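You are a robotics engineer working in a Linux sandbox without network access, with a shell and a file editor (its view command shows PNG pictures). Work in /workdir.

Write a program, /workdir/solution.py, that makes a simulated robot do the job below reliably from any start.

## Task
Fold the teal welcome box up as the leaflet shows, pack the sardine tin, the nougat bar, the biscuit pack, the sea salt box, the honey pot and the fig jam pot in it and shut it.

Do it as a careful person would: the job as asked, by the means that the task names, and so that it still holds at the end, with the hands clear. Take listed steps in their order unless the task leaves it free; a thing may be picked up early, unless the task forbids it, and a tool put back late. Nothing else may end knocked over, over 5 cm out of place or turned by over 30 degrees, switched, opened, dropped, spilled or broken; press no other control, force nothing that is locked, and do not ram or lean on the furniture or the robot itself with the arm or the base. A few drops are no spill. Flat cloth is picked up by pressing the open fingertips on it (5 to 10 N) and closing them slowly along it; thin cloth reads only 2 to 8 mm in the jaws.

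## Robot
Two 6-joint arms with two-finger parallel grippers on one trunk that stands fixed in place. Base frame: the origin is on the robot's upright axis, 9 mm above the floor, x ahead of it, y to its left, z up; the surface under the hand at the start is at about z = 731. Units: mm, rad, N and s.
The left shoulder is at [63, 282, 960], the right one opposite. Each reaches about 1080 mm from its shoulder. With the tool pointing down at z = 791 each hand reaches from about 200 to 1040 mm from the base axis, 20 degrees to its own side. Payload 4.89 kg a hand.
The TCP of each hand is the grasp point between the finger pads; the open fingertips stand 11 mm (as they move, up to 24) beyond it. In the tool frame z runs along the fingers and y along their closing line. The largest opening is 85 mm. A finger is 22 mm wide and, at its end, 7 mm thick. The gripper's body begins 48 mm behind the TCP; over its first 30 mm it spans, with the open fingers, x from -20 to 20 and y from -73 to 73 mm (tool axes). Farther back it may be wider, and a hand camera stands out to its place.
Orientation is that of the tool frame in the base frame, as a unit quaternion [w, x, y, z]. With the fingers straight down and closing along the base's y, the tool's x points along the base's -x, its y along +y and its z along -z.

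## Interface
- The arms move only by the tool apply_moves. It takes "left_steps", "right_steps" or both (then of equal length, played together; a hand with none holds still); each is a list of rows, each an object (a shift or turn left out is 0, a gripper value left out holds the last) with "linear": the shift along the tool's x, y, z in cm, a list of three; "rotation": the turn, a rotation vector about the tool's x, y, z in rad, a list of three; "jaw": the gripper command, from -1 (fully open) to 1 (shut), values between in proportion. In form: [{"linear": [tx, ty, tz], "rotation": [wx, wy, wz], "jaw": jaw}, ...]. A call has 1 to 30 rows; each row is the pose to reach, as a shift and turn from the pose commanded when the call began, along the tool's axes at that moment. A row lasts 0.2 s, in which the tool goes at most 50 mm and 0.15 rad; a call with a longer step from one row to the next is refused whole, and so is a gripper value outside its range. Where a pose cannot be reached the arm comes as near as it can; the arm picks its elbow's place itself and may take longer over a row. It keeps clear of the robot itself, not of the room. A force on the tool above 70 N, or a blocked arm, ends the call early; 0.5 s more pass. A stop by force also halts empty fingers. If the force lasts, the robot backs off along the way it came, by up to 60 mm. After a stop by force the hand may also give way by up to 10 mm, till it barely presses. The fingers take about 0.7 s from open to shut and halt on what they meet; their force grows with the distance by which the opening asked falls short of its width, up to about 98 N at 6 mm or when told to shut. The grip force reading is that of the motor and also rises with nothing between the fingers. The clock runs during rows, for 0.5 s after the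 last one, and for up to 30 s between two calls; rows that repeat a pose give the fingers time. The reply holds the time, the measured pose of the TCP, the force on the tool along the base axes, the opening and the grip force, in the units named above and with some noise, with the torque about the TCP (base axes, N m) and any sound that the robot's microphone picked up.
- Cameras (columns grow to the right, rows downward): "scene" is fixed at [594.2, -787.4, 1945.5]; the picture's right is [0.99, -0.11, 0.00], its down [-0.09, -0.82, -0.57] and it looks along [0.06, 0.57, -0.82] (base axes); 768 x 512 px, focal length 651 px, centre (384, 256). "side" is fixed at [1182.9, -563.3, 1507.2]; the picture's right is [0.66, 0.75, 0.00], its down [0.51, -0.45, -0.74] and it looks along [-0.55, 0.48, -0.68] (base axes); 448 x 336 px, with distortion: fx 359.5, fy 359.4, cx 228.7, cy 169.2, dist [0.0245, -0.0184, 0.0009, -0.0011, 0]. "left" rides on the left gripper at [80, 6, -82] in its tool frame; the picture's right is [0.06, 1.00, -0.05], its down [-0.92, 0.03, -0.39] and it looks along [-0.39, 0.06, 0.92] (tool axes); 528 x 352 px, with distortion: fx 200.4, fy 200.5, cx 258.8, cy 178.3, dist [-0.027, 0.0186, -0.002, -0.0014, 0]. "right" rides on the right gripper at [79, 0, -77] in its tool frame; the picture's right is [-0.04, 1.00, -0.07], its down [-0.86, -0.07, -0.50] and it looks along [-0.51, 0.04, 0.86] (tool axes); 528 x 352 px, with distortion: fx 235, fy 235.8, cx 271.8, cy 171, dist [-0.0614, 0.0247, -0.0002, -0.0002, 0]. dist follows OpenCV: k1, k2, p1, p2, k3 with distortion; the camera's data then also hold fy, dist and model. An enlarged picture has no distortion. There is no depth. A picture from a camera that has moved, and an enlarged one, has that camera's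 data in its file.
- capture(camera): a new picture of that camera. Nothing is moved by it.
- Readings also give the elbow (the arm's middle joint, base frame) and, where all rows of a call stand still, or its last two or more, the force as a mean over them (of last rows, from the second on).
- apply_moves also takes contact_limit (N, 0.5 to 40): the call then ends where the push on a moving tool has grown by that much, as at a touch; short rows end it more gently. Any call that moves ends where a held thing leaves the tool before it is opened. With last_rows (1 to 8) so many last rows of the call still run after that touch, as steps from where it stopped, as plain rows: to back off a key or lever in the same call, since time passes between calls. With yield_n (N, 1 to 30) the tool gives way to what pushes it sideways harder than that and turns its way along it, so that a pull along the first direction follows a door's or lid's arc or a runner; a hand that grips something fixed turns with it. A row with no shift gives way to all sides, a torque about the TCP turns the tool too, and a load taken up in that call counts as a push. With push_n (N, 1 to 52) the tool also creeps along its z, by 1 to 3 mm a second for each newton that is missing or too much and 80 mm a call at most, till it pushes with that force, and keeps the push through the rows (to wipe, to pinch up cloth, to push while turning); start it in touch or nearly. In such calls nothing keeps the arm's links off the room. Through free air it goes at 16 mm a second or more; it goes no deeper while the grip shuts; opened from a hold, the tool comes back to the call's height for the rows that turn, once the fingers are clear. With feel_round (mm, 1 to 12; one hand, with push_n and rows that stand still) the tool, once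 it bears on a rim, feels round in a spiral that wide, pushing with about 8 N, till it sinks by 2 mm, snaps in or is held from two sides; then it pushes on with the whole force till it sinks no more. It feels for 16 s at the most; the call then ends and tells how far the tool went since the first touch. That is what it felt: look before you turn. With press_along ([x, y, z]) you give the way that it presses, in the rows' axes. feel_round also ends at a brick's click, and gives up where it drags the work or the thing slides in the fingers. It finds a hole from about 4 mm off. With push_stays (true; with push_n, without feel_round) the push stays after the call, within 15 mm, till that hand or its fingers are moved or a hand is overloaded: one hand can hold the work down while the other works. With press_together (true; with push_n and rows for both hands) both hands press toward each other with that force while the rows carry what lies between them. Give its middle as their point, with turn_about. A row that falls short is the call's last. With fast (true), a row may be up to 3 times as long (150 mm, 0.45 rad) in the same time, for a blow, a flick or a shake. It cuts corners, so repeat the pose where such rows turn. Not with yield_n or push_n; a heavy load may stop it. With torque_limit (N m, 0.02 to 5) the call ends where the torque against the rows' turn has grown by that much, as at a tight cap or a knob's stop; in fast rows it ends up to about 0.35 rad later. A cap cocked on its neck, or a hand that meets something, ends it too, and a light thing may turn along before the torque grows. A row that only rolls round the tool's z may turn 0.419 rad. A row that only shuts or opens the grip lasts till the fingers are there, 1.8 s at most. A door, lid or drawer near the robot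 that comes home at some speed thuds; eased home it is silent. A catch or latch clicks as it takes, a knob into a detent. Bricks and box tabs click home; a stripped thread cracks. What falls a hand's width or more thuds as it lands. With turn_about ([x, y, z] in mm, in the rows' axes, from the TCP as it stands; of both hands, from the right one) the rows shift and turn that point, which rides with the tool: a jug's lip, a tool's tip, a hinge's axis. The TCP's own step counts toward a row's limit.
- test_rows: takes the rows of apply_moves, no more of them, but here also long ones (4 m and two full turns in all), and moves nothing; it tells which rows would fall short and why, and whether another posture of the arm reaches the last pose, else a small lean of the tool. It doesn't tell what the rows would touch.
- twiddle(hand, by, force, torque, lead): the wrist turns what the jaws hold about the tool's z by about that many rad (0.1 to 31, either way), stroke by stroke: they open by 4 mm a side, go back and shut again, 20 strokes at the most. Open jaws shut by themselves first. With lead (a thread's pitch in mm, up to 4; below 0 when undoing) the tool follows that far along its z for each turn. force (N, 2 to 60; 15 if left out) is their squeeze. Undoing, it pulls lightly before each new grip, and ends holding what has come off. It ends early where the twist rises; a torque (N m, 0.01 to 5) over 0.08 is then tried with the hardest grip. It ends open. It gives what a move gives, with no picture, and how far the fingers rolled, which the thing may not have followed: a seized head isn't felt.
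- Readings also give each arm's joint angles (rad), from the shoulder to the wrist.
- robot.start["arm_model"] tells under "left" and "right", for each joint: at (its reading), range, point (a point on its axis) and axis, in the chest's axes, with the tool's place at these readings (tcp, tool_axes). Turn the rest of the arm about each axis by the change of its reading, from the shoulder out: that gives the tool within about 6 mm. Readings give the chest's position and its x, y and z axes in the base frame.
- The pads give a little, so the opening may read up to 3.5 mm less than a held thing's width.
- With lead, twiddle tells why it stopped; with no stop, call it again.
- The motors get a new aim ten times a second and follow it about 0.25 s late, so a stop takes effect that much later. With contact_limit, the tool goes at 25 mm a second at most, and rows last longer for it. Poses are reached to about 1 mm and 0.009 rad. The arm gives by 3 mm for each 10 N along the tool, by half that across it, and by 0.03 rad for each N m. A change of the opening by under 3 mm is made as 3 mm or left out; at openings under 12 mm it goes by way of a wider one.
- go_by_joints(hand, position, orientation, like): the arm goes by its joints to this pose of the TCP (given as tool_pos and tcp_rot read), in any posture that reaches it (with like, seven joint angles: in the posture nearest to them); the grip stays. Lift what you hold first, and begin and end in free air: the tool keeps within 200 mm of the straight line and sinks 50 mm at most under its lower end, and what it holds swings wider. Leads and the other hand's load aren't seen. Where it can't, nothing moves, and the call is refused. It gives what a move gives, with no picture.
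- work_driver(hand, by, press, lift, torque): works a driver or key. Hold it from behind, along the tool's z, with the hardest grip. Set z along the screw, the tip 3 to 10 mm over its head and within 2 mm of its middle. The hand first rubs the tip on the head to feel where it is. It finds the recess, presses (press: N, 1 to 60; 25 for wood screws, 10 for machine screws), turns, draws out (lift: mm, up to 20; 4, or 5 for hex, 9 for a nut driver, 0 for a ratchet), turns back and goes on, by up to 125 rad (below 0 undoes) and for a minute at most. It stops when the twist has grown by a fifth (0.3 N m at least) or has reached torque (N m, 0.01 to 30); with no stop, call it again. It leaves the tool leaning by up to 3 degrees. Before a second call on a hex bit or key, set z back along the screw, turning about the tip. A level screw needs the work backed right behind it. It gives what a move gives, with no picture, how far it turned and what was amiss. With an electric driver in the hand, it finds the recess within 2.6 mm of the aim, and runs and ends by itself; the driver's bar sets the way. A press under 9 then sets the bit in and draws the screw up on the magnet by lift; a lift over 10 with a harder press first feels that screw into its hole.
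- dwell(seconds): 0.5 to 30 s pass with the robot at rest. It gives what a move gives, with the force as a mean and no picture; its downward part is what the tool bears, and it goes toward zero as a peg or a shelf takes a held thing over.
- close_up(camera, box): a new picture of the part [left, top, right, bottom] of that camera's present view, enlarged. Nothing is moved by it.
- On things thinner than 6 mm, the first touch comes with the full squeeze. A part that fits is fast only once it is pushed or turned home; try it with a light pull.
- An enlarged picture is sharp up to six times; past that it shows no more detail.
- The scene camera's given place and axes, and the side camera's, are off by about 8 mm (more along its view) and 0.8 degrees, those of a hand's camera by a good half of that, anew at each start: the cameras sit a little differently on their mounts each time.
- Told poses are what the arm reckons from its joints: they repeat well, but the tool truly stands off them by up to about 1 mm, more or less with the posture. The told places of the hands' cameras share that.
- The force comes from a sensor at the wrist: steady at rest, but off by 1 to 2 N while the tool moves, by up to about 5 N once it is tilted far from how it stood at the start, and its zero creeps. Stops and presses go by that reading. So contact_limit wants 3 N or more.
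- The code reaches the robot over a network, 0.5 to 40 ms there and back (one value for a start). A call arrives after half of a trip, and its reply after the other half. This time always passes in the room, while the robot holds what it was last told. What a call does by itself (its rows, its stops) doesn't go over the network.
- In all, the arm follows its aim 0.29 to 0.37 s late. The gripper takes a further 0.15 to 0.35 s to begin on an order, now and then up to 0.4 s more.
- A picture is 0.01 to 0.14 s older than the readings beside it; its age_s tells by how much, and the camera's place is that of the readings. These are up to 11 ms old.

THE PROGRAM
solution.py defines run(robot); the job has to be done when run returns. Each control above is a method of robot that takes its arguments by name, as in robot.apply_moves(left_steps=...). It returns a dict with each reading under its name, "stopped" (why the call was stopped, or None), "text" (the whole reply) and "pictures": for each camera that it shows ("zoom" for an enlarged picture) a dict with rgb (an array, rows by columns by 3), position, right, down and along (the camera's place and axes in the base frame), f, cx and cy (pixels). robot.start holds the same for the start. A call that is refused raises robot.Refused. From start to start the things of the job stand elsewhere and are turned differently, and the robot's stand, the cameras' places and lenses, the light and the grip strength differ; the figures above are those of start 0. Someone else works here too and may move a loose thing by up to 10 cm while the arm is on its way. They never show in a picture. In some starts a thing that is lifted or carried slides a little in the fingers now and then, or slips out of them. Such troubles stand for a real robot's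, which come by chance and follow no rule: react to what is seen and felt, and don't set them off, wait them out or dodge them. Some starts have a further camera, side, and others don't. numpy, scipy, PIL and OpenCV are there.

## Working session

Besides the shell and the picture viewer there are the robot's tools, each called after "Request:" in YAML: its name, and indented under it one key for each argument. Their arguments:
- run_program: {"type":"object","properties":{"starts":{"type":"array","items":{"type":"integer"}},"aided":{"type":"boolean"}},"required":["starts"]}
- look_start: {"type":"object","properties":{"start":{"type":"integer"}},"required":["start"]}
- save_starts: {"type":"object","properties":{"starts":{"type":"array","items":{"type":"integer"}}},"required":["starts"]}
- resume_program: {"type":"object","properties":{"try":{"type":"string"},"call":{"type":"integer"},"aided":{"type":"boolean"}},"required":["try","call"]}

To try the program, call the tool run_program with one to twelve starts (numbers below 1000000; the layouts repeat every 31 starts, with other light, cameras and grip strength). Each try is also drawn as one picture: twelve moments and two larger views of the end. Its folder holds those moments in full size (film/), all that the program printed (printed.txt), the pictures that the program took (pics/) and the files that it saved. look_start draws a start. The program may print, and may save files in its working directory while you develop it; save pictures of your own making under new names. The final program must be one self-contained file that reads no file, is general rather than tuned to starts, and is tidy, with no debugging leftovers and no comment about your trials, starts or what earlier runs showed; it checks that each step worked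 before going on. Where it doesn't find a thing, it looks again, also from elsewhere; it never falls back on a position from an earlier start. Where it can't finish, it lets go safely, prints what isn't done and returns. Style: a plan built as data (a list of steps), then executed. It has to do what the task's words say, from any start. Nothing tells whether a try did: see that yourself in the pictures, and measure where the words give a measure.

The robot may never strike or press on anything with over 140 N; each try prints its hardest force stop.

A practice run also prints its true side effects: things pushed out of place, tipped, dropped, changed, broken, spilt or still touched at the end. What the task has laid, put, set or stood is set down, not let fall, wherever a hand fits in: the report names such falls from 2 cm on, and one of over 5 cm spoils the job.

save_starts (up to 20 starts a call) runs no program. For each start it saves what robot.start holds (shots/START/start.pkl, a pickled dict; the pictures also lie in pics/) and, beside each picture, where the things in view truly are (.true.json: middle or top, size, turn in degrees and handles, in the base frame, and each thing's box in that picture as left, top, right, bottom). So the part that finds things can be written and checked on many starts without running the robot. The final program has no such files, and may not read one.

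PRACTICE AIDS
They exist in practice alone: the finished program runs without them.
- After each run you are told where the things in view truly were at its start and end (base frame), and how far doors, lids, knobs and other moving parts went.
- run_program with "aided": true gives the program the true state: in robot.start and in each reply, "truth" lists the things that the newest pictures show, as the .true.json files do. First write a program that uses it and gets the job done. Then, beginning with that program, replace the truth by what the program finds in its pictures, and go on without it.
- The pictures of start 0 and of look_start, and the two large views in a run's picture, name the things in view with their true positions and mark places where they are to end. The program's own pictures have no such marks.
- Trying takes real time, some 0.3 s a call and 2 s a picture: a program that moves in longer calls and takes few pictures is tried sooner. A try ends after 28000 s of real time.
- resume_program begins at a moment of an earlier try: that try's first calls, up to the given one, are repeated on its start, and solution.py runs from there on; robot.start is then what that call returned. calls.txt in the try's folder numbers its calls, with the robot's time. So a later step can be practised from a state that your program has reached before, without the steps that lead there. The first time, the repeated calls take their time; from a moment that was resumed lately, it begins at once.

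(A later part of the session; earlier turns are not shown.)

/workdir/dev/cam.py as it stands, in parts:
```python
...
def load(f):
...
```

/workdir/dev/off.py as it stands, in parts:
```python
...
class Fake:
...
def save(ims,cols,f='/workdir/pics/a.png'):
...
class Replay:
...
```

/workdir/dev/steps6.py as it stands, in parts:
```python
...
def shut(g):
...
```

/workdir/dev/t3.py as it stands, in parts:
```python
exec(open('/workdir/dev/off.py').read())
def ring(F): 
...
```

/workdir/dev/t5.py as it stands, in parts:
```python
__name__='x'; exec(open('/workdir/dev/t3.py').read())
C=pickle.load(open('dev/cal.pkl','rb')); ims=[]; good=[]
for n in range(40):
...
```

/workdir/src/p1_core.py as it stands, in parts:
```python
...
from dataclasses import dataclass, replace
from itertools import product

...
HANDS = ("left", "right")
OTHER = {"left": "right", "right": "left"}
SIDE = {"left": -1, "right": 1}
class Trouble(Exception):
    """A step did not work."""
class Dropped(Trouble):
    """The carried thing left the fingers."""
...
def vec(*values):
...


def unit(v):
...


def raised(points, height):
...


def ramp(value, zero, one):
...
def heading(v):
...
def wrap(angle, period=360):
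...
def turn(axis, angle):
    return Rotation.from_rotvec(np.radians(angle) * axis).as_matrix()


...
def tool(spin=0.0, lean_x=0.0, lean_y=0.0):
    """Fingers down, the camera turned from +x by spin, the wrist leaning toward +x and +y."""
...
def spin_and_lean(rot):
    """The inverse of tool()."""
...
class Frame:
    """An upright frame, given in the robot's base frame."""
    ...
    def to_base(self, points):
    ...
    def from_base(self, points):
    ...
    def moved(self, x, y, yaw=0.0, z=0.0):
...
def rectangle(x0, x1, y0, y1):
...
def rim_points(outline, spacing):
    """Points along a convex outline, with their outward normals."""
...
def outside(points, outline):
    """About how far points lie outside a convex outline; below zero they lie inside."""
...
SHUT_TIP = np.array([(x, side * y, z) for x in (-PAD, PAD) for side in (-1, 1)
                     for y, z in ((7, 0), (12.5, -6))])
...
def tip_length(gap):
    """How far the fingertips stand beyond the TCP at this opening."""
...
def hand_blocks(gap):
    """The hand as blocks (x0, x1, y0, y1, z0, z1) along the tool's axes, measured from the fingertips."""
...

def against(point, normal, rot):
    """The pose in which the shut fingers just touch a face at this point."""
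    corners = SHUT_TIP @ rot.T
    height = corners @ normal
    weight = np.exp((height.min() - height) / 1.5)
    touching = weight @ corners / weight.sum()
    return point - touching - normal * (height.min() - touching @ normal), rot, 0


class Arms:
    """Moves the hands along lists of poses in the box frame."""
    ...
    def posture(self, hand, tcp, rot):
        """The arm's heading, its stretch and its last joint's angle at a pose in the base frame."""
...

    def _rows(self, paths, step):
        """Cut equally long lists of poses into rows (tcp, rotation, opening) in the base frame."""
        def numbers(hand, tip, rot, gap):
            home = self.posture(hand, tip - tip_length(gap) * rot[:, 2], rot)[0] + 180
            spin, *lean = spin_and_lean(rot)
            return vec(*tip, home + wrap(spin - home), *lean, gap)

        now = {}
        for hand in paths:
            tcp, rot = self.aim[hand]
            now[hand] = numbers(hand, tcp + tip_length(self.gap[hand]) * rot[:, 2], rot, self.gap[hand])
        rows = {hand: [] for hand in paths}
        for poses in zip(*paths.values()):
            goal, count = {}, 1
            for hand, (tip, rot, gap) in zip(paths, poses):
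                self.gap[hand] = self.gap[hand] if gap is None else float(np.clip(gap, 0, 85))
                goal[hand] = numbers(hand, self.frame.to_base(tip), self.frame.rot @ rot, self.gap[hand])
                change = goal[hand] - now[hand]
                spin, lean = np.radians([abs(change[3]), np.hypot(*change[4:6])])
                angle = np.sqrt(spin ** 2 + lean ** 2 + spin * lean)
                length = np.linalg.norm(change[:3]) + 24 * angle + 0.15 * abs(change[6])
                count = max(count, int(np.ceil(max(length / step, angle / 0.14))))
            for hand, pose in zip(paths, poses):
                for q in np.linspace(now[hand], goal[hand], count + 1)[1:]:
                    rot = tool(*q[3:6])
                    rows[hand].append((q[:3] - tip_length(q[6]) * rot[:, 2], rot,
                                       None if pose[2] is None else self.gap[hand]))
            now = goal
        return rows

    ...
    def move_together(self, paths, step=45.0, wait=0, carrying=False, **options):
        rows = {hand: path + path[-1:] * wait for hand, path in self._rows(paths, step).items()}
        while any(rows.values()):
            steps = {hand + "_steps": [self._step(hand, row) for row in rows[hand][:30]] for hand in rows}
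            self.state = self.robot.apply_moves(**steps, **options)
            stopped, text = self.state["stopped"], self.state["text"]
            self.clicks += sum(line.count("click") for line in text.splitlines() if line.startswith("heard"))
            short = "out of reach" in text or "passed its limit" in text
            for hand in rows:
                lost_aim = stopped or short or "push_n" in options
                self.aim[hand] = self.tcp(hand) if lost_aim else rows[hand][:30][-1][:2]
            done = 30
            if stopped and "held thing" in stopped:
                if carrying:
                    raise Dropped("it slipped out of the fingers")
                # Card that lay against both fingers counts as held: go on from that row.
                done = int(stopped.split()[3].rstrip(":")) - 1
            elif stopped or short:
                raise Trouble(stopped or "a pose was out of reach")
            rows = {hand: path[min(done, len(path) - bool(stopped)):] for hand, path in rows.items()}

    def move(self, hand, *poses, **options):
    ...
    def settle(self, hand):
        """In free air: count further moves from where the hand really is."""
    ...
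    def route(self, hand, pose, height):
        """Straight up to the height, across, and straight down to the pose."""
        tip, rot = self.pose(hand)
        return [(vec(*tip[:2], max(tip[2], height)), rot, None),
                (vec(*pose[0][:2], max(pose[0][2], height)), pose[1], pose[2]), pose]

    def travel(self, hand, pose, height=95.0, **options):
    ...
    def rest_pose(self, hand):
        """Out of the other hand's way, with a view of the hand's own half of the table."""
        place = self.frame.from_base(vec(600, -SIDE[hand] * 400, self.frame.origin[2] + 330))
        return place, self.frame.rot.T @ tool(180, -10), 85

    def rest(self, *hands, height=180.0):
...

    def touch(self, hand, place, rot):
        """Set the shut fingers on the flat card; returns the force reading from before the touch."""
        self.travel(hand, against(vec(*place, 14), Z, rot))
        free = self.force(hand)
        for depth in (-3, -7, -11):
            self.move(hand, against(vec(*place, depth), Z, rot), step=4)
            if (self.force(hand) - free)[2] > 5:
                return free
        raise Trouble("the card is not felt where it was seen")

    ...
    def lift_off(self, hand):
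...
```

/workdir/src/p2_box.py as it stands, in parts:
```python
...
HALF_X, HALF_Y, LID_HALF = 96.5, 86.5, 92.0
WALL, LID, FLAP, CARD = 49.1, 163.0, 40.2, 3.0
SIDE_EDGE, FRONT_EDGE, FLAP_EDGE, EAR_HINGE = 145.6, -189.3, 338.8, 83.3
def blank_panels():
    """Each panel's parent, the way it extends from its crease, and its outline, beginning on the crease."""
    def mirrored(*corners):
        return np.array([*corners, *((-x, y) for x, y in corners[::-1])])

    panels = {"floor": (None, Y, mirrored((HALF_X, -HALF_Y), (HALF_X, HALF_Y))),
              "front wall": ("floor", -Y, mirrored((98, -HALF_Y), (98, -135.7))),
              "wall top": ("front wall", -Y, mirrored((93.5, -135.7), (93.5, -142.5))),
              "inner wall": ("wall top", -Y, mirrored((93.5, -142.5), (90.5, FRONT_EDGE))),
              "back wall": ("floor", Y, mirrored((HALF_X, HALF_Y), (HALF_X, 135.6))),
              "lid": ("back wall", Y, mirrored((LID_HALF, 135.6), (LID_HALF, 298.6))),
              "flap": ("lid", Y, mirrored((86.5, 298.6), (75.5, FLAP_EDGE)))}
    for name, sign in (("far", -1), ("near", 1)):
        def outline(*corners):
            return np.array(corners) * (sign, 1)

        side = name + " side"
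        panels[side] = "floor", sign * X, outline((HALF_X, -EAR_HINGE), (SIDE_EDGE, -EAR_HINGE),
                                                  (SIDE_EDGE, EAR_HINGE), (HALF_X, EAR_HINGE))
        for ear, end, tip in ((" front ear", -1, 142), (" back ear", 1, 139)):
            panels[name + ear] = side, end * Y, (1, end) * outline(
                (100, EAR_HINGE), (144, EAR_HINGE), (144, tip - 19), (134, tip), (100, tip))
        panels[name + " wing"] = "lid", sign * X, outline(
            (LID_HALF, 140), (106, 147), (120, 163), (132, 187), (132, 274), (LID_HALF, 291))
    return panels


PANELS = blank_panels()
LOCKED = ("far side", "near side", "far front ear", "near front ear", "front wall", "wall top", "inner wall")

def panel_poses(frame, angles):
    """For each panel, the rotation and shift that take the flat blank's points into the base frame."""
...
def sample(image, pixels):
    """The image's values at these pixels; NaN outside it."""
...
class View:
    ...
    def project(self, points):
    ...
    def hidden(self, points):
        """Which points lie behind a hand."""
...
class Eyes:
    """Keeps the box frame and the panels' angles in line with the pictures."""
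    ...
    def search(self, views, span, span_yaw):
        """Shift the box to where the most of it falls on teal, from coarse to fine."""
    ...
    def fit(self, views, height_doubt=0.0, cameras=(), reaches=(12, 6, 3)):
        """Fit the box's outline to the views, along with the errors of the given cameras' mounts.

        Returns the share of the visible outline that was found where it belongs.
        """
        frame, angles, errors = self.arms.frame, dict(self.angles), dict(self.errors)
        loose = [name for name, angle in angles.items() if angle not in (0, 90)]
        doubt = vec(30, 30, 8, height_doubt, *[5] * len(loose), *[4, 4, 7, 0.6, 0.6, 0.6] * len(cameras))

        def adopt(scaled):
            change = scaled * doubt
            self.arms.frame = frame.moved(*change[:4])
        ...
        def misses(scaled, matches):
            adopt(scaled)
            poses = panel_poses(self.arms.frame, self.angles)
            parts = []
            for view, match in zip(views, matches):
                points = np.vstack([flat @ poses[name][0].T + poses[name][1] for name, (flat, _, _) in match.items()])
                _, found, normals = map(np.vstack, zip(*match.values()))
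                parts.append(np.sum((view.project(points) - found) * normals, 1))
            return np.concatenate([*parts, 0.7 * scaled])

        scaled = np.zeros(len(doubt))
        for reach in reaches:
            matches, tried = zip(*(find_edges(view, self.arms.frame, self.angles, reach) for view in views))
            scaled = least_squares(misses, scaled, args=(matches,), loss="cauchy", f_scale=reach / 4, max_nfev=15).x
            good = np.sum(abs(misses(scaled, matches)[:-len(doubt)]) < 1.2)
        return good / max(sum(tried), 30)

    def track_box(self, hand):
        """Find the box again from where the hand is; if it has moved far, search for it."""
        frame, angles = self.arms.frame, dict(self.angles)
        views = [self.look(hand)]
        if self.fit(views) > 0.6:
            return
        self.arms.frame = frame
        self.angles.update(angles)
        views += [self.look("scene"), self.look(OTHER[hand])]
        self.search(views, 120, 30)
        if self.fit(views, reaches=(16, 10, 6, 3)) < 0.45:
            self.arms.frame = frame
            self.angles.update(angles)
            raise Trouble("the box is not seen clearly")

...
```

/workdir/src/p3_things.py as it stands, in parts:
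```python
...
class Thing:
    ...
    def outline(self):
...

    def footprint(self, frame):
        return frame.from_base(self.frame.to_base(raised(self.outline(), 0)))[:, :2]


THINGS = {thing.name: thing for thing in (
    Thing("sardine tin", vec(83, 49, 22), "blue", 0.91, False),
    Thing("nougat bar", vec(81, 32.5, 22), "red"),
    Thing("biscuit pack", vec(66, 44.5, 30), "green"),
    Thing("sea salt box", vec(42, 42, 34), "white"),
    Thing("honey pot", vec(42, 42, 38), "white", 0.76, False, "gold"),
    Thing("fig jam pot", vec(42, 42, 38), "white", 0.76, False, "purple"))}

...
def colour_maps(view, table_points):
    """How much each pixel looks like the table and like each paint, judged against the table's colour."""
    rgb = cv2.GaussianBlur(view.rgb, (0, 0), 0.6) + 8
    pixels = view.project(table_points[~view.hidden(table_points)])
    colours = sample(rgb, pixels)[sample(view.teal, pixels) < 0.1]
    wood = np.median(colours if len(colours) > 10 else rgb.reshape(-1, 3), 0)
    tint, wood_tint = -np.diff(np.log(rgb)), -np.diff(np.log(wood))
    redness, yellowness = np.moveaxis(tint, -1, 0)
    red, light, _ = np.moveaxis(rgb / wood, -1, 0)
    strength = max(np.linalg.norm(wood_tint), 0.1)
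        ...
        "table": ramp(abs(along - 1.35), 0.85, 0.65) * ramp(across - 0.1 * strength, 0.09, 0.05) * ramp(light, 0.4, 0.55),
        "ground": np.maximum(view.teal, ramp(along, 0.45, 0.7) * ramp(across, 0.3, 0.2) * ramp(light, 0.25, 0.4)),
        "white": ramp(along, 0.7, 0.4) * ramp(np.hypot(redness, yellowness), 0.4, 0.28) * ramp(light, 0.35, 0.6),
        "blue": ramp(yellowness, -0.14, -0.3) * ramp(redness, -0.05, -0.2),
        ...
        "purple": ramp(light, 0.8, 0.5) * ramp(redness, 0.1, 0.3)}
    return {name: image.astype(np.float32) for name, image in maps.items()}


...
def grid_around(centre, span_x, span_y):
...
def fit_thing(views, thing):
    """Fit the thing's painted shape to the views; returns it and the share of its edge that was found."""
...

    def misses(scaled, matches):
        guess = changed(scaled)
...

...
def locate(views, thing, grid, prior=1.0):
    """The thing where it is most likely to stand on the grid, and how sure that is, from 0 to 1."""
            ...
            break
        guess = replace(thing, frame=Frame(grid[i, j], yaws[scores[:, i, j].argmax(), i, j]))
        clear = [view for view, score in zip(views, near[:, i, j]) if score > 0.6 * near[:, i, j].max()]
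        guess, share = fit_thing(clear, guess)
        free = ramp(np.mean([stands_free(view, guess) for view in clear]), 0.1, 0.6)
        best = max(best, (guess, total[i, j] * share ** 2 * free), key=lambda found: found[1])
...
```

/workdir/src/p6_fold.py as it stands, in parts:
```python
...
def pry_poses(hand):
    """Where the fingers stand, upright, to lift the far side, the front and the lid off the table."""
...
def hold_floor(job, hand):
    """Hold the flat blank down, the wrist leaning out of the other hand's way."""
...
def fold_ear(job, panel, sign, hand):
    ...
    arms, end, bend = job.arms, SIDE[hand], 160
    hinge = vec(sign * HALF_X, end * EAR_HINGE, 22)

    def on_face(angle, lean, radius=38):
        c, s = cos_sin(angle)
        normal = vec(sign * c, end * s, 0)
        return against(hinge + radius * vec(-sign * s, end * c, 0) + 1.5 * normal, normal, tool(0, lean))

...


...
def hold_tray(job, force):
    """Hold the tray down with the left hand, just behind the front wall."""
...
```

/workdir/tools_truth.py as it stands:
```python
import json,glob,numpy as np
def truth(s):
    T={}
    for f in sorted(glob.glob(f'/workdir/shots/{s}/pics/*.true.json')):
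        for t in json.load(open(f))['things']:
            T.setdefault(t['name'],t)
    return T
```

View /workdir/pics/a.png

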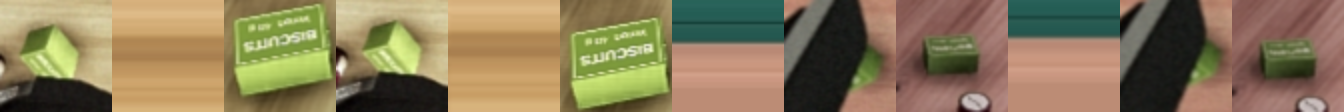

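```bash
cd /workdir && python3 - <<'E'
s=open('src/p3_things.py').read()
s=s.replace('''        guess = replace(thing, frame=Frame(grid[i, j], yaws[scores[:, i, j].argmax(), i, j]))
''','''        frame = Frame(grid[i, j], yaws[scores[:, i, j].argmax(), i, j])
''').replace('''        guess, share = fit_thing(clear, guess)
''','''        guess, share = max((fit_thing(clear, replace(thing, frame=frame.moved(0, 0, yaw)))
                            for yaw in ((0, 60, 120) if thing.painted_sides else (0,))), key=lambda fit: fit[1])
''').replace('''    def footprint(self, frame):
        return frame.from_base(self.frame.to_base(raised(self.outline(), 0)))[:, :2]
''','''    def footprint(self):
        return self.frame.to_base(raised(self.outline(), 0))

    def rim(self):
        return np.vstack([self.footprint(), self.frame.to_base(raised(rim_points(self.outline(), 6)[0], 0))])
''')
open('src/p3_things.py','w').write(s)

s=open('src/p1_core.py').read()
s=s.replace('''            home = self.posture(hand, tip - tip_length(gap) * rot[:, 2], rot)[0] + 180
            spin, *lean = spin_and_lean(rot)
            return vec(*tip, home + wrap(spin - home), *lean, gap)
''','''            pan, _, roll = self.posture(hand, tip - tip_length(gap) * rot[:, 2], rot)
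            spin, *lean = spin_and_lean(rot)
            wound = pan + 180 + roll
            return vec(*tip, wound + wrap(spin - wound), *lean, gap)
''')
s=s.replace('''    def _rows(self''','''    def within_reach(self, hand, pose):
        """The pose, with the wrist leaning toward the shoulder as far as is needed to reach it."""
        tip, rot, gap = pose
        axis = unit(np.cross(Z, self.frame.from_base(self.shoulder[hand]) - tip))
        for lean in range(0, 60, 2):
            if self.lack(hand, (tip, turn(axis, lean) @ rot, self.gap[hand] if gap is None else gap)) < 0:
                return tip, turn(axis, lean) @ rot, gap
        return pose

    def _rows(self''')
s=s.replace('''        return [(vec(*tip[:2], max(tip[2], height)), rot, None),
                (vec(*pose[0][:2], max(pose[0][2], height)), pose[1], pose[2]), pose]
''','''        return [self.within_reach(hand, (vec(*tip[:2], max(tip[2], height)), rot, None)),
                self.within_reach(hand, (vec(*pose[0][:2], max(pose[0][2], height)), *pose[1:])), pose]
''')
s=s.replace('tool(180, -10), 85','tool(180, -12), 0').replace('self.frame.origin[2] + 330','self.frame.origin[2] + 350')
s=s.replace('''def against(point''','''@cache
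def hand_points(gap):
    """Points along the edges of the hand's blocks."""
    points = []
    for block in hand_blocks(gap):
        ends = np.reshape(block, (3, 2))
        for axis, (start, end) in enumerate(ends):
            along = np.linspace(start, end, 2 + int(abs(end - start) / 4))
            points.extend(product(*ends[:axis], along, *ends[axis + 1:]))
    return np.array(points)


def against(point''').replace('from itertools','from functools import cache\nfrom itertools')
s=s.replace('''    return Rotation.from_rotvec(np.radians(angle) * axis).as_matrix()''','''    return cv2.Rodrigues(np.radians(angle) * axis)[0]''')
open('src/p1_core.py','w').write(s)

s=open('src/p2_box.py').read()
s=s.replace('''Returns the share of the visible outline that was found where it belongs.''','''Returns for each view the share of the visible outline that was found where it belongs.''')
s=s.replace('''            good = np.sum(abs(misses(scaled, matches)[:-len(doubt)]) < 1.2)
        return good / max(sum(tried), 30)''','''            good = [np.sum(abs(part) < 1.3) for part in misses(scaled)]
        return good / np.maximum(tried, 25)''').replace('''            return np.concatenate([*parts, 0.7 * scaled])''','''            return parts''').replace('def misses(scaled, matches)','def misses(scaled)')
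s=s.replace('''least_squares(misses, scaled, args=(matches,), loss="cauchy", f_scale=reach / 4, max_nfev=15).x''','''least_squares(lambda scaled: np.concatenate([*misses(scaled), 0.7 * scaled]), scaled,
                                   loss="cauchy", f_scale=reach / 4, max_nfev=15).x''')
s=s.replace('if self.fit(views) > 0.6','if self.fit(views)[0] > 0.6').replace('reaches=(16, 10, 6, 3)) < 0.45','reaches=(16, 10, 6, 3)).max() < 0.6')
open('src/p2_box.py','w').write(s)
E
cat > src/p4_survey.py <<'E'

# ---------------------------------------------------------------------------------- the table

MAP_MIDDLE, MAP_SPAN = vec(810, 0), vec(450, 900)


class Job:
    """The robot and all that it knows about the work."""

    def __init__(self, robot):
        self.arms = Arms(robot)
        self.angles = dict.fromkeys(PANELS, 0.0)
        self.eyes = Eyes(self.arms, self.angles)
        self.views, self.things, self.packed = [], {}, []
        self.table_points = self.table_outline = self.fixtures = None

    def look(self, camera):
        view = self.eyes.look(camera)
        view.colours = colour_maps(view, self.table_points)
        return view

    def relief(self, without=None):
        others = [thing for name, thing in self.things.items() if name != without]
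        return Relief(self.fixtures, self.arms.frame, self.angles, others)


class Relief:
    """A map of heights over the table, one cell to the millimetre."""

    def __init__(self, fixtures, frame, angles=None, things=()):
        self.corner = vec(*(MAP_MIDDLE - MAP_SPAN), frame.origin[2])
        self.grown = {0: fixtures.copy()}
        for name, (rot, shift) in (panel_poses(frame, angles) if angles else {}).items():
            self.add(raised(filled(PANELS[name][2]), CARD) @ rot.T + shift)
            self.add(raised(rim_points(PANELS[name][2], 1)[0], 0) @ rot.T + shift)
        for thing in things:
            self.add(thing.frame.to_base(raised(filled(thing.outline()), thing.size[2])))

    def cells(self, points):
        cells = np.clip(np.rint(points[..., :2] - self.corner[:2]), 0, 2 * MAP_SPAN - 1).astype(int)
        return cells[..., 0], cells[..., 1]

    def add(self, points):
        np.maximum.at(self.grown[0], self.cells(points), points[:, 2] - self.corner[2])

    def depth(self, points, margin):
        """How far the deepest of the points lies under what stands within the margin of it."""
        if margin not in self.grown:
            disc = cv2.getStructuringElement(cv2.MORPH_ELLIPSE, (2 * margin + 1,) * 2)
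            self.grown[margin] = cv2.dilate(self.grown[0], disc)
        return np.max(self.grown[margin][self.cells(points)] - points[..., 2], -1) + self.corner[2]


def filled(outline):
    spans = [np.arange(low, high, 0.8) for low, high in zip(outline.min(0), outline.max(0))]
    points = np.stack(np.meshgrid(*spans), -1).reshape(-1, 2)
    return points[outside(points, outline) <= 0]


def hand_at(frame, pose):
    """The hand's points in the base frame at a pose in this frame."""
    return hand_points(round(pose[2])) @ (frame.rot @ pose[1]).T + frame.to_base(pose[0])


def find_blank(job):
    """Find the flat box and, from several views of it and a touch, how the cameras really sit."""
    arms, eyes = job.arms, job.eyes
    cameras = tuple(eyes.errors)
    eyes.errors = dict.fromkeys(cameras, np.zeros(6))
    arms.rest(*HANDS)
    job.views = [eyes.look(camera) for camera in cameras]
    eyes.search(job.views, 320, 60)
    if eyes.fit(job.views, 10, cameras, (16, 10, 6, 3)).max() < 0.6:
        raise Trouble("the flat box is not found")
    for hand, y in (("left", -10), ("right", 150)):
        for tip, rot in (((60, y, 130), tool(0, 18)), ((50, y - 40, 110), tool(85, 0, -20)),
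                         ((50, y + 40, 110), tool(-85, 0, 20))):
            arms.travel(hand, arms.within_reach(hand, (vec(*tip), rot, 0)))
            job.views.append(eyes.look(hand))
        if hand == "right":
            arms.touch(hand, (0, 60), arms.within_reach(hand, (vec(0, 60, 30), tool(), 0))[1])
            tip, rot = arms.pose(hand)
            arms.frame = arms.frame.moved(0, 0, z=(tip + SHUT_TIP @ rot.T)[:, 2].min() - CARD)
        arms.rest(hand)
    eyes.errors = dict.fromkeys(cameras, np.zeros(6))
    shares = eyes.fit(job.views, 0.1, cameras)
    if min(*shares[3:], shares[:2].max()) < 0.8:
        raise Trouble("the views of the box do not agree")


def map_table(job):
    """Find the table's outline and all that stands on it."""
    frame, views = job.arms.frame, job.views
    around, outward = rim_points(rectangle(-SIDE_EDGE, 60, FRONT_EDGE, FLAP_EDGE), 10)
    for view in views:
        view.colours = colour_maps(view, frame.to_base(raised(around + 25 * outward, 0)))
    grid = grid_around(vec(*MAP_MIDDLE, frame.origin[2]), *MAP_SPAN)

    def seen_as(colour, points):
        values = np.array([np.where(view.hidden(points), np.nan, sample(view.colours[colour], view.project(points)))
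                           for view in views])
        return np.nansum(values, 0) / np.maximum(np.isfinite(values).sum(0), 1)

    def solid(mask, size):
        return cv2.morphologyEx(mask.astype(np.uint8), cv2.MORPH_OPEN, np.ones((size, size)))

    coarse = grid[::2, ::2]
    local = frame.from_base(coarse)
    off_blank = np.min([outside(local, outline) for _, _, outline in PANELS.values()], 0)
    parts = cv2.connectedComponents(solid(seen_as("table", coarse) > 0.65, 4))[1]
    wood = (parts > 0) & np.isin(parts, parts[(off_blank < 40) & (local[..., 0] < 0)])
    job.table_points = coarse[wood][::7]
    job.table_outline = cv2.convexHull(coarse[wood][:, :2].astype(np.float32))[:, 0].astype(float)
    for name in reversed(THINGS):
        find_thing(job, name, views[:3])
    standing = (outside(coarse, job.table_outline) < -8) & (off_blank > 6)
    for thing in job.things.values():
        standing &= outside(coarse, thing.footprint()[:, :2]) > 20
    heights = np.zeros(standing.shape, np.float32)
    for z in range(0, 200, 25):
        standing[standing] = seen_as("wood", coarse[standing] + z * Z) < 0.25
        standing = solid(standing, 6) > 0
        heights[standing] = z + 25
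    job.fixtures = np.kron(heights, np.ones((6, 6), np.float32))


def look_at(job, point, distance=260):
    """Bring the nearer hand's camera over a point in the base frame; the other hand makes way."""
    arms = job.arms
    hand = min(HANDS, key=lambda hand: np.linalg.norm(arms.shoulder[hand] - point))
    facing, point = heading(arms.shoulder[hand] - point) - arms.frame.yaw, arms.frame.from_base(point)
    relief = job.relief()
    for farther, lean in product((0, 40, 80, 120), range(0, 51, 5)):
        rot = turn(Z, facing) @ tool(0, lean)
        pose = point + rot @ (vec(-80, 0, 91) + (distance + farther) * vec(0.26, 0, -0.966)), rot, 85
        if arms.lack(hand, pose) < -5 and relief.depth(hand_at(arms.frame, pose), 15) < -15:
            fly(job, hand, pose, relief)
            return job.look(hand)
    raise Trouble("no camera can be brought over it")


def fly(job, hand, pose, relief, below=0.0, **options):
    """Travel to the pose, just high enough for the hand and for what hangs this far below the fingertips."""
    arms = job.arms
    if np.linalg.norm(arms.pose(OTHER[hand])[0] - arms.rest_pose(OTHER[hand])[0]) > 20:
        arms.rest(OTHER[hand])
    line = arms.frame.to_base(np.linspace(arms.pose(hand)[0], pose[0], 60) * (1, 1, 0))
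    height = min(relief.depth(line, 50), 150) + below + 16
    arms.travel(hand, pose, height, **options)


def unclaimed(job, name, grid):
    """The cells on which no other thing is known to stand."""
    free = outside(grid, job.table_outline) < 30
    for other in job.things.values():
        if other.name != name:
            free &= np.linalg.norm((grid - other.frame.origin)[..., :2], axis=-1) > 25
    return free


def find_near(job, name, point):
    """Look closely for a thing around a point; returns the view if it is there."""
    view = look_at(job, point + 20 * Z)
    grid = grid_around(point, 180, 180)
    thing, sureness = locate([view], THINGS[name], grid, unclaimed(job, name, grid))
    if sureness > 0.35:
        job.things[name] = thing
        return view


def find_thing(job, name, views=None):
    """Look for a thing all over the table: from afar, then closely wherever it may be."""
    frame = job.arms.frame
    if not views:
        job.arms.rest(*HANDS)
        views = [job.look(camera) for camera in job.eyes.errors]
    grid = grid_around(vec(*MAP_MIDDLE, frame.origin[2]), *MAP_SPAN)
    thing, sureness = locate(views, THINGS[name], grid, unclaimed(job, name, grid))
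    if sureness > 0.45:
        job.things[name] = thing
        return
    places = frame.to_base([(x, y, 0) for y in (-300, 0, 250, 480) for x in (60, -150)])
    if not any(find_near(job, name, point) for point in [*([thing.frame.origin] if sureness else []), *places]):
        raise Trouble(f"the {name} is not found")
E
cat > src/p5_carry.py <<'E'

# ---------------------------------------------------------------------------------- carrying things

@dataclass(frozen=True)
class Grip:
    """How a hand holds a thing: leaning about the closing line, with the fingers this far down its sides."""
    hand: str
    lean: float
    depth: float
    lengthwise: bool

    def width(self, thing):
        return thing.size[0 if self.lengthwise else 1]

    def spins(self, thing):
        square = thing.size[0] < 1.1 * thing.size[1]
        return np.arange(0, 360, 15 if thing.lid else 90 if square else 180) + 90 * self.lengthwise

    def pose(self, thing, spin, play, side_lean=0.0):
        """The hand's pose in the thing's frame, open by `play` more than the thing is wide."""
        back = self.depth / 2 * np.tan(np.radians(self.lean))
        tip = turn(Z, spin) @ vec(-back, 0, thing.size[2] - self.depth)
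        return tip, turn(Z, spin) @ turn(X, side_lean) @ tool(0, self.lean), min(self.width(thing) + play, 85)


def grips(thing):
    """All grips worth trying with what speaks against each, the best first."""
    deepest = min(0.6 * thing.size[2], 20)
    depths = [deepest] + [depth for depth in (15, 11.5, 9) if depth < deepest - 1]
    ways = (False, True) if 1.1 * thing.size[1] < thing.size[0] < 73 else (False,)
    ranked = [(abs(lean) / 10 + (lean < 0) / 2 + (deepest - depth) / 3 + lengthwise, Grip(hand, lean, depth, lengthwise))
              for hand, lean, depth, lengthwise in product(HANDS, range(-54, 55, 6), depths, ways)]
    return sorted(ranked, key=lambda pair: pair[0])


def lifted(pose, height, gap=None):
    return pose[0] + height * Z, pose[1], gap


def fits(arms, hand, frame, pose, relief, margin, lift):
    return (arms.lack(hand, lifted(pose, lift, pose[2]), frame) < 0
            and relief.depth(hand_at(frame, pose), margin) < -1.5)


def way_to_take(arms, thing, grip, relief):
    """The best pose in which to take the thing with this grip, as (cost, pose), or None."""
    def ways(skew, side_lean, play, margin):
        for spin in grip.spins(thing):
            pose = grip.pose(thing, spin + skew, play + 0.6 * abs(skew), side_lean)
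            if fits(arms, grip.hand, thing.frame, pose, relief, margin, 20):
                yield abs(wrap(thing.frame.yaw + spin - home)) / 120, pose

    toward = arms.shoulder[grip.hand] - thing.frame.origin
    home = heading(toward)
    if np.hypot(*toward[:2]) > 990 + 5 * abs(grip.lean):
        return None
    tries = product((0,) if thing.lid else (0, 12, -12, 24, -24), (0, 6, -6, 12, -12), ((24, 6), (14, 3)))
    for cost, skew, side_lean, room in sorted((abs(skew) / 5 + abs(side_lean) / 2 + 1.5 * (room[0] < 20), skew, side_lean, room)
                                              for skew, side_lean, room in tries):
        best = min(ways(skew, side_lean, *room), key=lambda way: way[0], default=None)
        if best:
            return cost + best[0], best[1]


def plan_move(arms, thing, relief, places, margin):
    """The best (grip, pose to take, place, pose to put) that brings the thing to one of the places."""
    best, least = None, np.inf
    for cost, grip in grips(thing):
        if cost >= least:
            break
        take = way_to_take(arms, thing, grip, relief)
        if not take or cost + take[0] >= least:
            continue
        for (place_cost, place), spin in product(places, grip.spins(thing)):
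            home = heading(arms.shoulder[grip.hand] - place.origin)
            total = cost + take[0] + place_cost + abs(wrap(place.yaw + spin - home)) / 120
            if total < least and fits(arms, grip.hand, place, grip.pose(thing, spin, 5), relief, margin, 55):
                best, least = (grip, take[1], place, grip.pose(thing, spin, 5)), total
    return best


def take(job, name, plan_for):
    """Pick a thing up as plan_for(thing) says, looking again just before; returns the plan."""
    arms = job.arms
    for _ in range(4):
        view = find_near(job, name, job.things[name].frame.origin)
        if not view:
            find_thing(job, name)
            continue
        thing = job.things[name]
        plan = plan_for(thing)
        if not plan:
            return None
        grip, (tip, rot, gap) = plan[:2]

        def pose_at(thing):
            return arms.frame.from_base(thing.frame.to_base(tip)), arms.frame.rot.T @ thing.frame.rot @ rot, gap

        fly(job, grip.hand, arms.within_reach(grip.hand, lifted(pose_at(thing), 55, gap)), job.relief())
        thing, share = fit_thing([view, job.look(grip.hand)], thing)
        if share < 0.6:
            continue
        if thing.lid:
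            thing.frame.yaw = job.things[name].frame.yaw
        job.things[name], pose = thing, pose_at(thing)
        arms.move(grip.hand, lifted(pose, 20))
        if arms.lower(grip.hand, pose, 8) < 4 and squeeze(arms, grip.hand, pose, grip.width(thing)):
            thing.size[:2] *= arms.width(grip.hand) / grip.width(thing)
            arms.move(grip.hand, lifted(pose, 20), step=10, carrying=True)
            return plan
        arms.move(grip.hand, (*arms.pose(grip.hand), gap), wait=3)
        arms.move(grip.hand, arms.within_reach(grip.hand, lifted(pose, 55)))
    raise Trouble(f"the {name} could not be gripped")


def squeeze(arms, hand, pose, width):
    """Close the jaws by small steps till they bear on a thing of about this width."""
    for gap in np.arange(width + 2, width - 12, -3.1):
        arms.move(hand, lifted(pose, 0, gap), wait=3)
        if arms.width(hand) > gap + 1.2:
            return arms.width(hand) < width + 7
    return False


def put(job, name, grip, place, pose):
    """Carry the held thing to a place and set it down; in the box, the place follows the box."""
    arms, hand, thing = job.arms, grip.hand, job.things[name]
    where = arms.frame.from_base(place.origin), place.yaw - arms.frame.yaw
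    pose = arms.frame.from_base(place.to_base(pose[0])), arms.frame.rot.T @ place.rot @ pose[1], None
    width, in_box = arms.width(hand), where[0][2] > 1
    fly(job, hand, lifted(pose, 55), job.relief(name), thing.size[2] - grip.depth, step=30, carrying=True)
    if in_box:
        job.eyes.track_box(hand)
        arms.move(hand, lifted(pose, 55), carrying=True)
    if arms.width(hand) < width - 1:
        raise Dropped("it slipped out of the fingers")
    short = arms.lower(hand, lifted(pose, -1), 4, carrying=True)
    pose = arms.pose(hand)
    arms.move(hand, lifted(pose, 0, width + 5), wait=3)
    arms.move(hand, lifted(pose, 55 - short), step=20)
    thing.frame = Frame(arms.frame.to_base(where[0]), arms.frame.yaw + where[1])


def slots(frame, thing, sizes):
    """Where in the box a thing may go, clear of the flap and the wings, as (cost, frame)."""
    length, width = thing.size[:2]
    front, back = -61, 78
    middle = (front + sizes["sardine tin"][1] + back - sizes["nougat bar"][1]) / 2
    places = {"sardine tin": [(length / 2 - 83, front + width / 2)],
              "nougat bar": [(-24, back - width / 2)],
              "biscuit pack": [(82 - length / 2, front + width / 2)],
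              "sea salt box": [(55, 38), (55, 54)],
              "honey pot": [(-55, middle)],
              "fig jam pot": [(3, middle), (-3, middle)]}[thing.name]
    return [(rank / 2, frame.moved(x, y, z=CARD)) for rank, (x, y) in enumerate(places)]


def spare_places(arms, thing, table, relief, wanted):
    """Nearby free places on the table, as (cost, frame), at which wanted(thing) holds."""
    spots = grid_around(thing.frame.origin, 330, 330)[::5, ::5].reshape(-1, 3)
    spots[:, 2] = arms.frame.origin[2]
    margin = int(thing.size[1] / 2 + 14)
    spots = spots[(outside(spots, table) < -50) & (relief.depth(spots[:, None], margin) < 1)]
    places = []
    for spot in sorted(spots, key=lambda spot: np.linalg.norm(spot - thing.frame.origin)):
        toward = min((shoulder - spot for shoulder in arms.shoulder.values()), key=np.linalg.norm)
        if np.hypot(*toward[:2]) > 950 or any(np.linalg.norm(spot - place.origin) < 35 for _, place in places):
            continue
        for yaw in (0, 45, -45, 90):
            there = replace(thing, frame=Frame(spot, heading(toward) + yaw))
            if relief.depth(there.rim(), 12) < 1 and wanted(there):
                places.append((np.linalg.norm(spot - thing.frame.origin) / 100, there.frame))
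                break
        if len(places) == 6:
            break
    return places


def handy(arms, thing, relief):
    """Whether the nearer hand can take the thing squarely, with about the lean that packing needs."""
    hand = min(HANDS, key=lambda hand: np.linalg.norm(arms.shoulder[hand] - thing.frame.origin))
    grip = Grip(hand, 15, 0.5 * thing.size[2], False)
    return any(fits(arms, hand, thing.frame, grip.pose(thing, spin, 24), relief, 6, 30) for spin in grip.spins(thing))


def move_aside(job, name, wanted):
    def plan_for(thing):
        relief = job.relief(name)
        return plan_move(job.arms, thing, relief, spare_places(job.arms, thing, job.table_outline, relief, wanted), 4)

    plan = take(job, name, plan_for)
    if not plan:
        raise Trouble(f"there is no way to move the {name}")
    put(job, name, plan[0], *plan[2:])


def lies_in_box(job, name):
    frame = job.arms.frame
    if not find_near(job, name, frame.to_base(CARD * Z)):
        return False
    return outside(frame.from_base(job.things[name].footprint()), rectangle(-90, 90, -68, 84)).max() < 0


def pack(job, name):
    arms = job.arms

    def plan_for(thing):
        sizes = {other.name: other.size for other in job.things.values()}
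        return plan_move(arms, thing, job.relief(name), slots(arms.frame, thing, sizes), 1)

    plan = take(job, name, plan_for)
    if not plan:
        relief = job.relief(name)
        move_aside(job, name, lambda thing: handy(arms, thing, relief))
        plan = take(job, name, plan_for)
    if not plan:
        raise Trouble(f"there is no way to bring the {name} into the box")
    put(job, name, plan[0], *plan[2:])
    if not lies_in_box(job, name):
        raise Trouble(f"the {name} is not seen in its place in the box")


# ---------------------------------------------------------------------------------- making room

OPEN_BOX = {**dict.fromkeys(PANELS, 90.0), "floor": 0.0, "back wall": 25.0, "lid": 3.0, "flap": 58.0}
WORK_ZONES = [rectangle(-150, 150, -146, 143), rectangle(-97, 97, -196, 343), rectangle(-136, 136, 140, 290),
              rectangle(-60, 60, -228, 385), rectangle(-186, 186, -100, 100)]


def in_the_way(thing, start, goal):
    """Whether the thing lies where the blank is slid along or where the hands work on it."""
    rim = thing.rim()
    on_the_way = [Frame(start.origin + share * (goal.origin - start.origin), start.yaw + share * (goal.yaw - start.yaw))
                  for share in (0.35, 0.7)]
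    return any(outside(frame.from_base(rim), zone).min() < 0 for frame, zone in
               [*product([goal], WORK_ZONES), *product(on_the_way, WORK_ZONES[:3])])


def work_place(job):
    """The nearest place for the blank at which both hands reach all of their work."""
    arms, start = job.arms, job.arms.frame
    fixtures = Relief(job.fixtures, start)
    blank = raised(np.vstack([rim_points(outline, 15)[0] for _, _, outline in PANELS.values()]), 2)
    needs = [[(hand, pry_poses(hand)["far side"]) for hand in HANDS],
             [("left", pry_poses("left")["front"])], [("right", pry_poses("right")["lid"])],
             [("left", (vec(0, -45, 80), tool(), 20))],
             [("left", (vec(-55, 60, 75), tool(0, 24), 45))], [("right", (vec(-45, -36, 75), tool(0, 24), 50))]]
    shifts = sorted((np.hypot(x, y) + 2.5 * abs(yaw), x, y, yaw) for x, y, yaw in
                    product(range(0, 101, 10), range(-60, 81, 10), range(-24, 25, 4)))
    best, least = None, np.inf
    for cost, *shift in shifts:
        if cost >= least:
            break
        goal = start.moved(*shift)
        reached = []
        for ways in needs:
            lack, pose = min(((arms.lack(hand, pose, goal), pose) for hand, pose in ways), key=lambda way: way[0])
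            if lack > -6:
                break
            reached.append(hand_at(goal, pose))
        else:
            cost += 40 * sum(in_the_way(thing, start, goal) for thing in job.things.values())
            cost += 200 * sum(fixtures.depth(points, 4) > 1 for points in [goal.to_base(blank), *reached])
            cost += 5 * max(0, outside(goal.to_base(raised(PANELS["floor"][2], 0)), job.table_outline).max() + 10)
            if cost < least:
                best, least = goal, cost
    if not best:
        raise Trouble("the box lies out of reach")
    return best


def slide_blank(job, goal):
    """Press both hands on the blank and slide it to the goal."""
    arms = job.arms
    spots = {"left": (-20, -90), "right": (-20, 125)}
    for force in (16, 22, 28):
        arms.rest(*HANDS)
        job.eyes.track_box("right")
        *shift, _ = arms.frame.from_base(goal.origin)
        yaw = goal.yaw - arms.frame.yaw
        if np.hypot(*shift) + 3 * abs(yaw) < 7:
            return
        paths = {}
        for hand in HANDS:
            rot = arms.within_reach(hand, (vec(*spots[hand], 60), tool(0, 0, 15 * SIDE[hand]), 0))[1]
            tip = against(vec(*spots[hand], CARD - force / 2), Z, rot)[0]
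            frames = [Frame(share * vec(*shift, 0), share * yaw) for share in np.linspace(0, 1, 6)]
            path = [(frame.to_base(tip), rot, 0) for frame in frames]
            paths[hand] = [lifted(path[0], 25), *path, lifted(path[-1], 40)]
        arms.move_together({hand: arms.route(hand, paths[hand][0], 100) for hand in HANDS})
        arms.move_together(paths, step=6)
    raise Trouble("the blank does not slide")


def make_room(job):
    """Move aside what is in the way or could not be reached later, and draw the blank into reach."""
    arms, start, goal = job.arms, job.arms.frame, work_place(job)
    for name in sorted(THINGS, key=lambda name: job.things[name].frame.origin[0]):
        thing = job.things[name]
        later = Relief(job.fixtures, goal, OPEN_BOX, [other for other in job.things.values() if other is not thing])
        if in_the_way(thing, start, goal) or not any(way_to_take(arms, thing, grip, later) for _, grip in grips(thing)):
            move_aside(job, name, lambda there: handy(arms, there, later) and not in_the_way(
                replace(there, size=there.size + 16), start, goal))
    slide_blank(job, goal)
E
cat > src/p7_plan.py <<'E'

# ---------------------------------------------------------------------------------- the plan

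# What to do, how often to try it, the function that does it, and its arguments.
PLAN = [
    ("find the flat box", 3, find_blank),
    ("find the table and the things on it", 1, map_table),
    ("make room to work", 3, make_room),
    ("fold the far side up", 2, fold_side, "far side", -1),
    ("fold the near side up", 2, fold_side, "near side", 1),
    ("turn the far front ear in", 2, fold_ear, "far front ear", -1, "left"),
    ("turn the near front ear in", 2, fold_ear, "near front ear", 1, "left"),
    ("raise the front wall and roll it over the ears", 2, roll_front),
    ("turn the far back ear in", 2, fold_ear, "far back ear", -1, "right"),
    ("turn the near back ear in", 2, fold_ear, "near back ear", 1, "right"),
    ("raise the back wall", 2, raise_back),
    ("take the lid up", 2, take_lid),
    ("fold the far wing in", 2, fold_wing, "far wing", -1),
    ("fold the near wing in", 2, fold_wing, "near wing", 1),
    ("fold the flap", 1, fold_flap),
    *((f"pack the {name}", 4, pack, name) for name in THINGS),
    ("shut the lid", 1, shut_lid),
]


def attempt(job, tries, action, arguments):
    for tries_left in reversed(range(tries)):
        try:
            return action(job, *arguments)
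        except Trouble as trouble:
            if not tries_left:
                raise
            print(f"Trying again: {trouble}.")


def let_go(job):
    for hand in HANDS:
        job.arms.lift_off(hand)
    job.arms.rest(*HANDS, height=270)


def run(robot):
    job = Job(robot)
    for number, (_, tries, action, *arguments) in enumerate(PLAN):
        try:
            attempt(job, tries, action, arguments)
        except (Trouble, robot.Refused) as trouble:
            print(f"Stopped: {trouble}. Not done: {'; '.join(step[0] for step in PLAN[number:])}.")
            break
    else:
        print("The box is folded, packed and shut.")
    let_go(job)
E
python3 - <<'E'
s=open('/workdir/src/p3_things.py').read()
s=s.replace('''        "ground": np.maximum(view.teal, ramp(along, 0.45, 0.7) * ramp(across, 0.3, 0.2) * ramp(light, 0.25, 0.4)),
''','''        "wood": ramp(along, 0.45, 0.7) * ramp(across, 0.3, 0.2) * ramp(light, 0.25, 0.4),
''').replace('''    return {name: image.astype''','''    maps["ground"] = np.maximum(maps["wood"], view.teal)
    return {name: image.astype''')
open('/workdir/src/p3_things.py','w').write(s)
s=open('/workdir/src/p1_core.py').read()
s=s.replace('''            elif stopped or short:''','''            elif stopped and "contact_limit" in options:
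                return
            elif stopped or short:''').replace('''    def touch(self''','''    def lower(self, hand, pose, limit, **options):
        """Go down gently till something is met; returns how far above the pose that was."""
        self.move(hand, pose, step=4, contact_limit=limit, **options)
        self.settle(hand)
        return self.pose(hand)[0][2] - pose[0][2]

    def touch(self''')
open('/workdir/src/p1_core.py','w').write(s)
s=open('/workdir/src/p6_fold.py').read()
s=s.replace('''    hinge = vec(sign * HALF_X, end * EAR_HINGE, 22)
''','''    hinge = vec(sign * HALF_X, end * EAR_HINGE, 22)
    if hand == "left":
        hold_floor(job, "right")
    else:
        hold_tray(job, 50)
''')
open('/workdir/src/p6_fold.py','w').write(s)
s=open('/workdir/src/p4_survey.py').read()
s=s.replace('''        self.table_points = self.table_outline = self.fixtures = None
''','''        self.table_points = self.table_outline = None
        self.fixtures = np.zeros((2 * MAP_SPAN).astype(int), np.float32)
''')
open('/workdir/src/p4_survey.py','w').write(s)
E
cat > dev/t6.py <<'E'
exec(open('/workdir/dev/off.py').read())
C=pickle.load(open('dev/cal.pkl','rb')); ims=[]
for d in sys.argv[1:]:
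    t0=time.time()
    if '_' in d:
        R=Replay(d); j=Job(R); j.views=[R.view(i,9) for i in range(9)]; j.arms.frame=R.arms.frame; n=int(d.split('start')[1])
    else:
        n=int(d); j=Job(Fake(n)); j.eyes.errors=C[n][2]; j.arms.frame=Frame(*C[n][:2]); j.views=[j.eyes.look(c) for c in j.eyes.errors]
    T=truth(n%31)
    def find_near(job,name,p): print('   near',name); job.things[name]=replace(THINGS[name],frame=Frame(vec(*T[name]['centre'][:2],j.arms.frame.origin[2]),T[name]['yaw'])); return True
    map_table(j); A=j.arms; F=A.frame; out=[]
    def take(job,name,plan_for):
        p=plan_for(job.things[name])
        if p:
            g=p[0]; sl=np.degrees(np.arcsin(p[1][1][2,1])); sk=0 if job.things[name].lid else wrap(heading(p[1][1][:,1]),90)
            out.append('%s:%s%d/%d%s%s%s'%(name[:3],g.hand[0],g.lean,g.depth,'L'*g.lengthwise,'(sk%d sl%d)'%(sk,sl) if abs(sk)+abs(sl)>1 else '','' if p[2].origin[2]>F.origin[2]+1 else '>%d'%np.linalg.norm(p[2].origin-job.things[name].frame.origin)))
        return p
    def put(job,name,g,place,pose):
        job.things[name].frame=place; cv2.polylines(im,[px(job.things[name].footprint())],True,(255,255,0))
    def slide_blank(job,goal):
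        out.append('drag%s%d'%(F.from_base(goal.origin)[:2].round().astype(int),goal.yaw-F.yaw)); A.frame=goal
        for _,_,o in PANELS.values(): cv2.polylines(im,[px(goal.to_base(raised(o,0)))],True,(255,255,255))
    lies_in_box=lambda *a:True
    G=grid_around(vec(*MAP_MIDDLE,F.origin[2]),*MAP_SPAN); px=lambda p:((p[:,:2]-G[0,0,:2])/3)[:,::-1].astype(np.int32)
    im=np.nan_to_num(sample(j.views[2].rgb,j.views[2].project(G))); fx=j.fixtures[::3,::3]; im[fx>0]=im[fx>0]*.4+np.stack([fx[fx>0]*.7,0*fx[fx>0],150-fx[fx>0]*.7],-1); cv2.polylines(im,[px(j.table_outline)],True,(0,255,0))
    try:
        make_room(j); j.angles.update(OPEN_BOX)
        for k in THINGS: pack(j,k)
    except Trouble as e: out.append('FAIL '+str(e))
    print(n,' '.join(out),'%.0fs'%(time.time()-t0)); im=im[::-1,::-1][10:-20,70:-30].copy(); cv2.putText(im,str(n),(3,20),0,.7,(255,255,0),2); ims.append(im)
save(ims,3)
E
python3 dev/t6.py 042_start{1,3,8,11} 19 29 2 22 9 12 28 25
```

```text
1 drag[30 30]0 sar:l18/13>33 sar:l6/9(sk-24 sl6) nou:r0/13 bis:r0/15 sea:l0/20 hon:r0/20 fig:l0/20 8s
3 drag[ 40 -30]0 sar:l0/12>0 FAIL there is no way to bring the sardine tin into the box 7s
8 drag[10 20]16 sar:l18/13>33 FAIL there is no way to bring the sardine tin into the box 8s
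11 drag[  0 -60]0 sar:r12/12>0 FAIL there is no way to bring the sardine tin into the box 8s
19 drag[20  0]-24 sar:r0/9 nou:l0/13 bis:r0/15 sea:l0/20 hon:r30/20 fig:l0/20 4s
29 drag[30 10]12 sar:r0/9 nou:r0/13 bis:l0/15 sea:l0/20 hon:l30/20 fig:r0/20 5s
   near sea salt box
2 drag[30  0]0 sar:r0/9 nou:l12/12 bis:r-6/15 sea:l0/20 hon:r0/20 fig:r0/15 5s
22 sar:r0/13>21 drag[40 40]20 sar:r0/9 nou:l6/12 bis:r0/17 sea:l0/20 hon:l12/20 fig:r0/20 9s
9 drag[30 30]0 sar:l0/12>0 FAIL there is no way to bring the sardine tin into the box 5s
12 drag[ 0 20]-16 sar:r0/9 nou:r0/13 bis:l0/18 sea:l0/20 hon:l0/20 fig:r6/15 5s
28 drag[30 70]4 sar:r0/12(sk0 sl6)>42 FAIL there is no way to bring the sardine tin into the box 7s
   near sea salt box
25 sar:r0/12>30 drag[0 0]0 sar:r0/12>0 FAIL there is no way to bring the sardine tin into the box 7s
```

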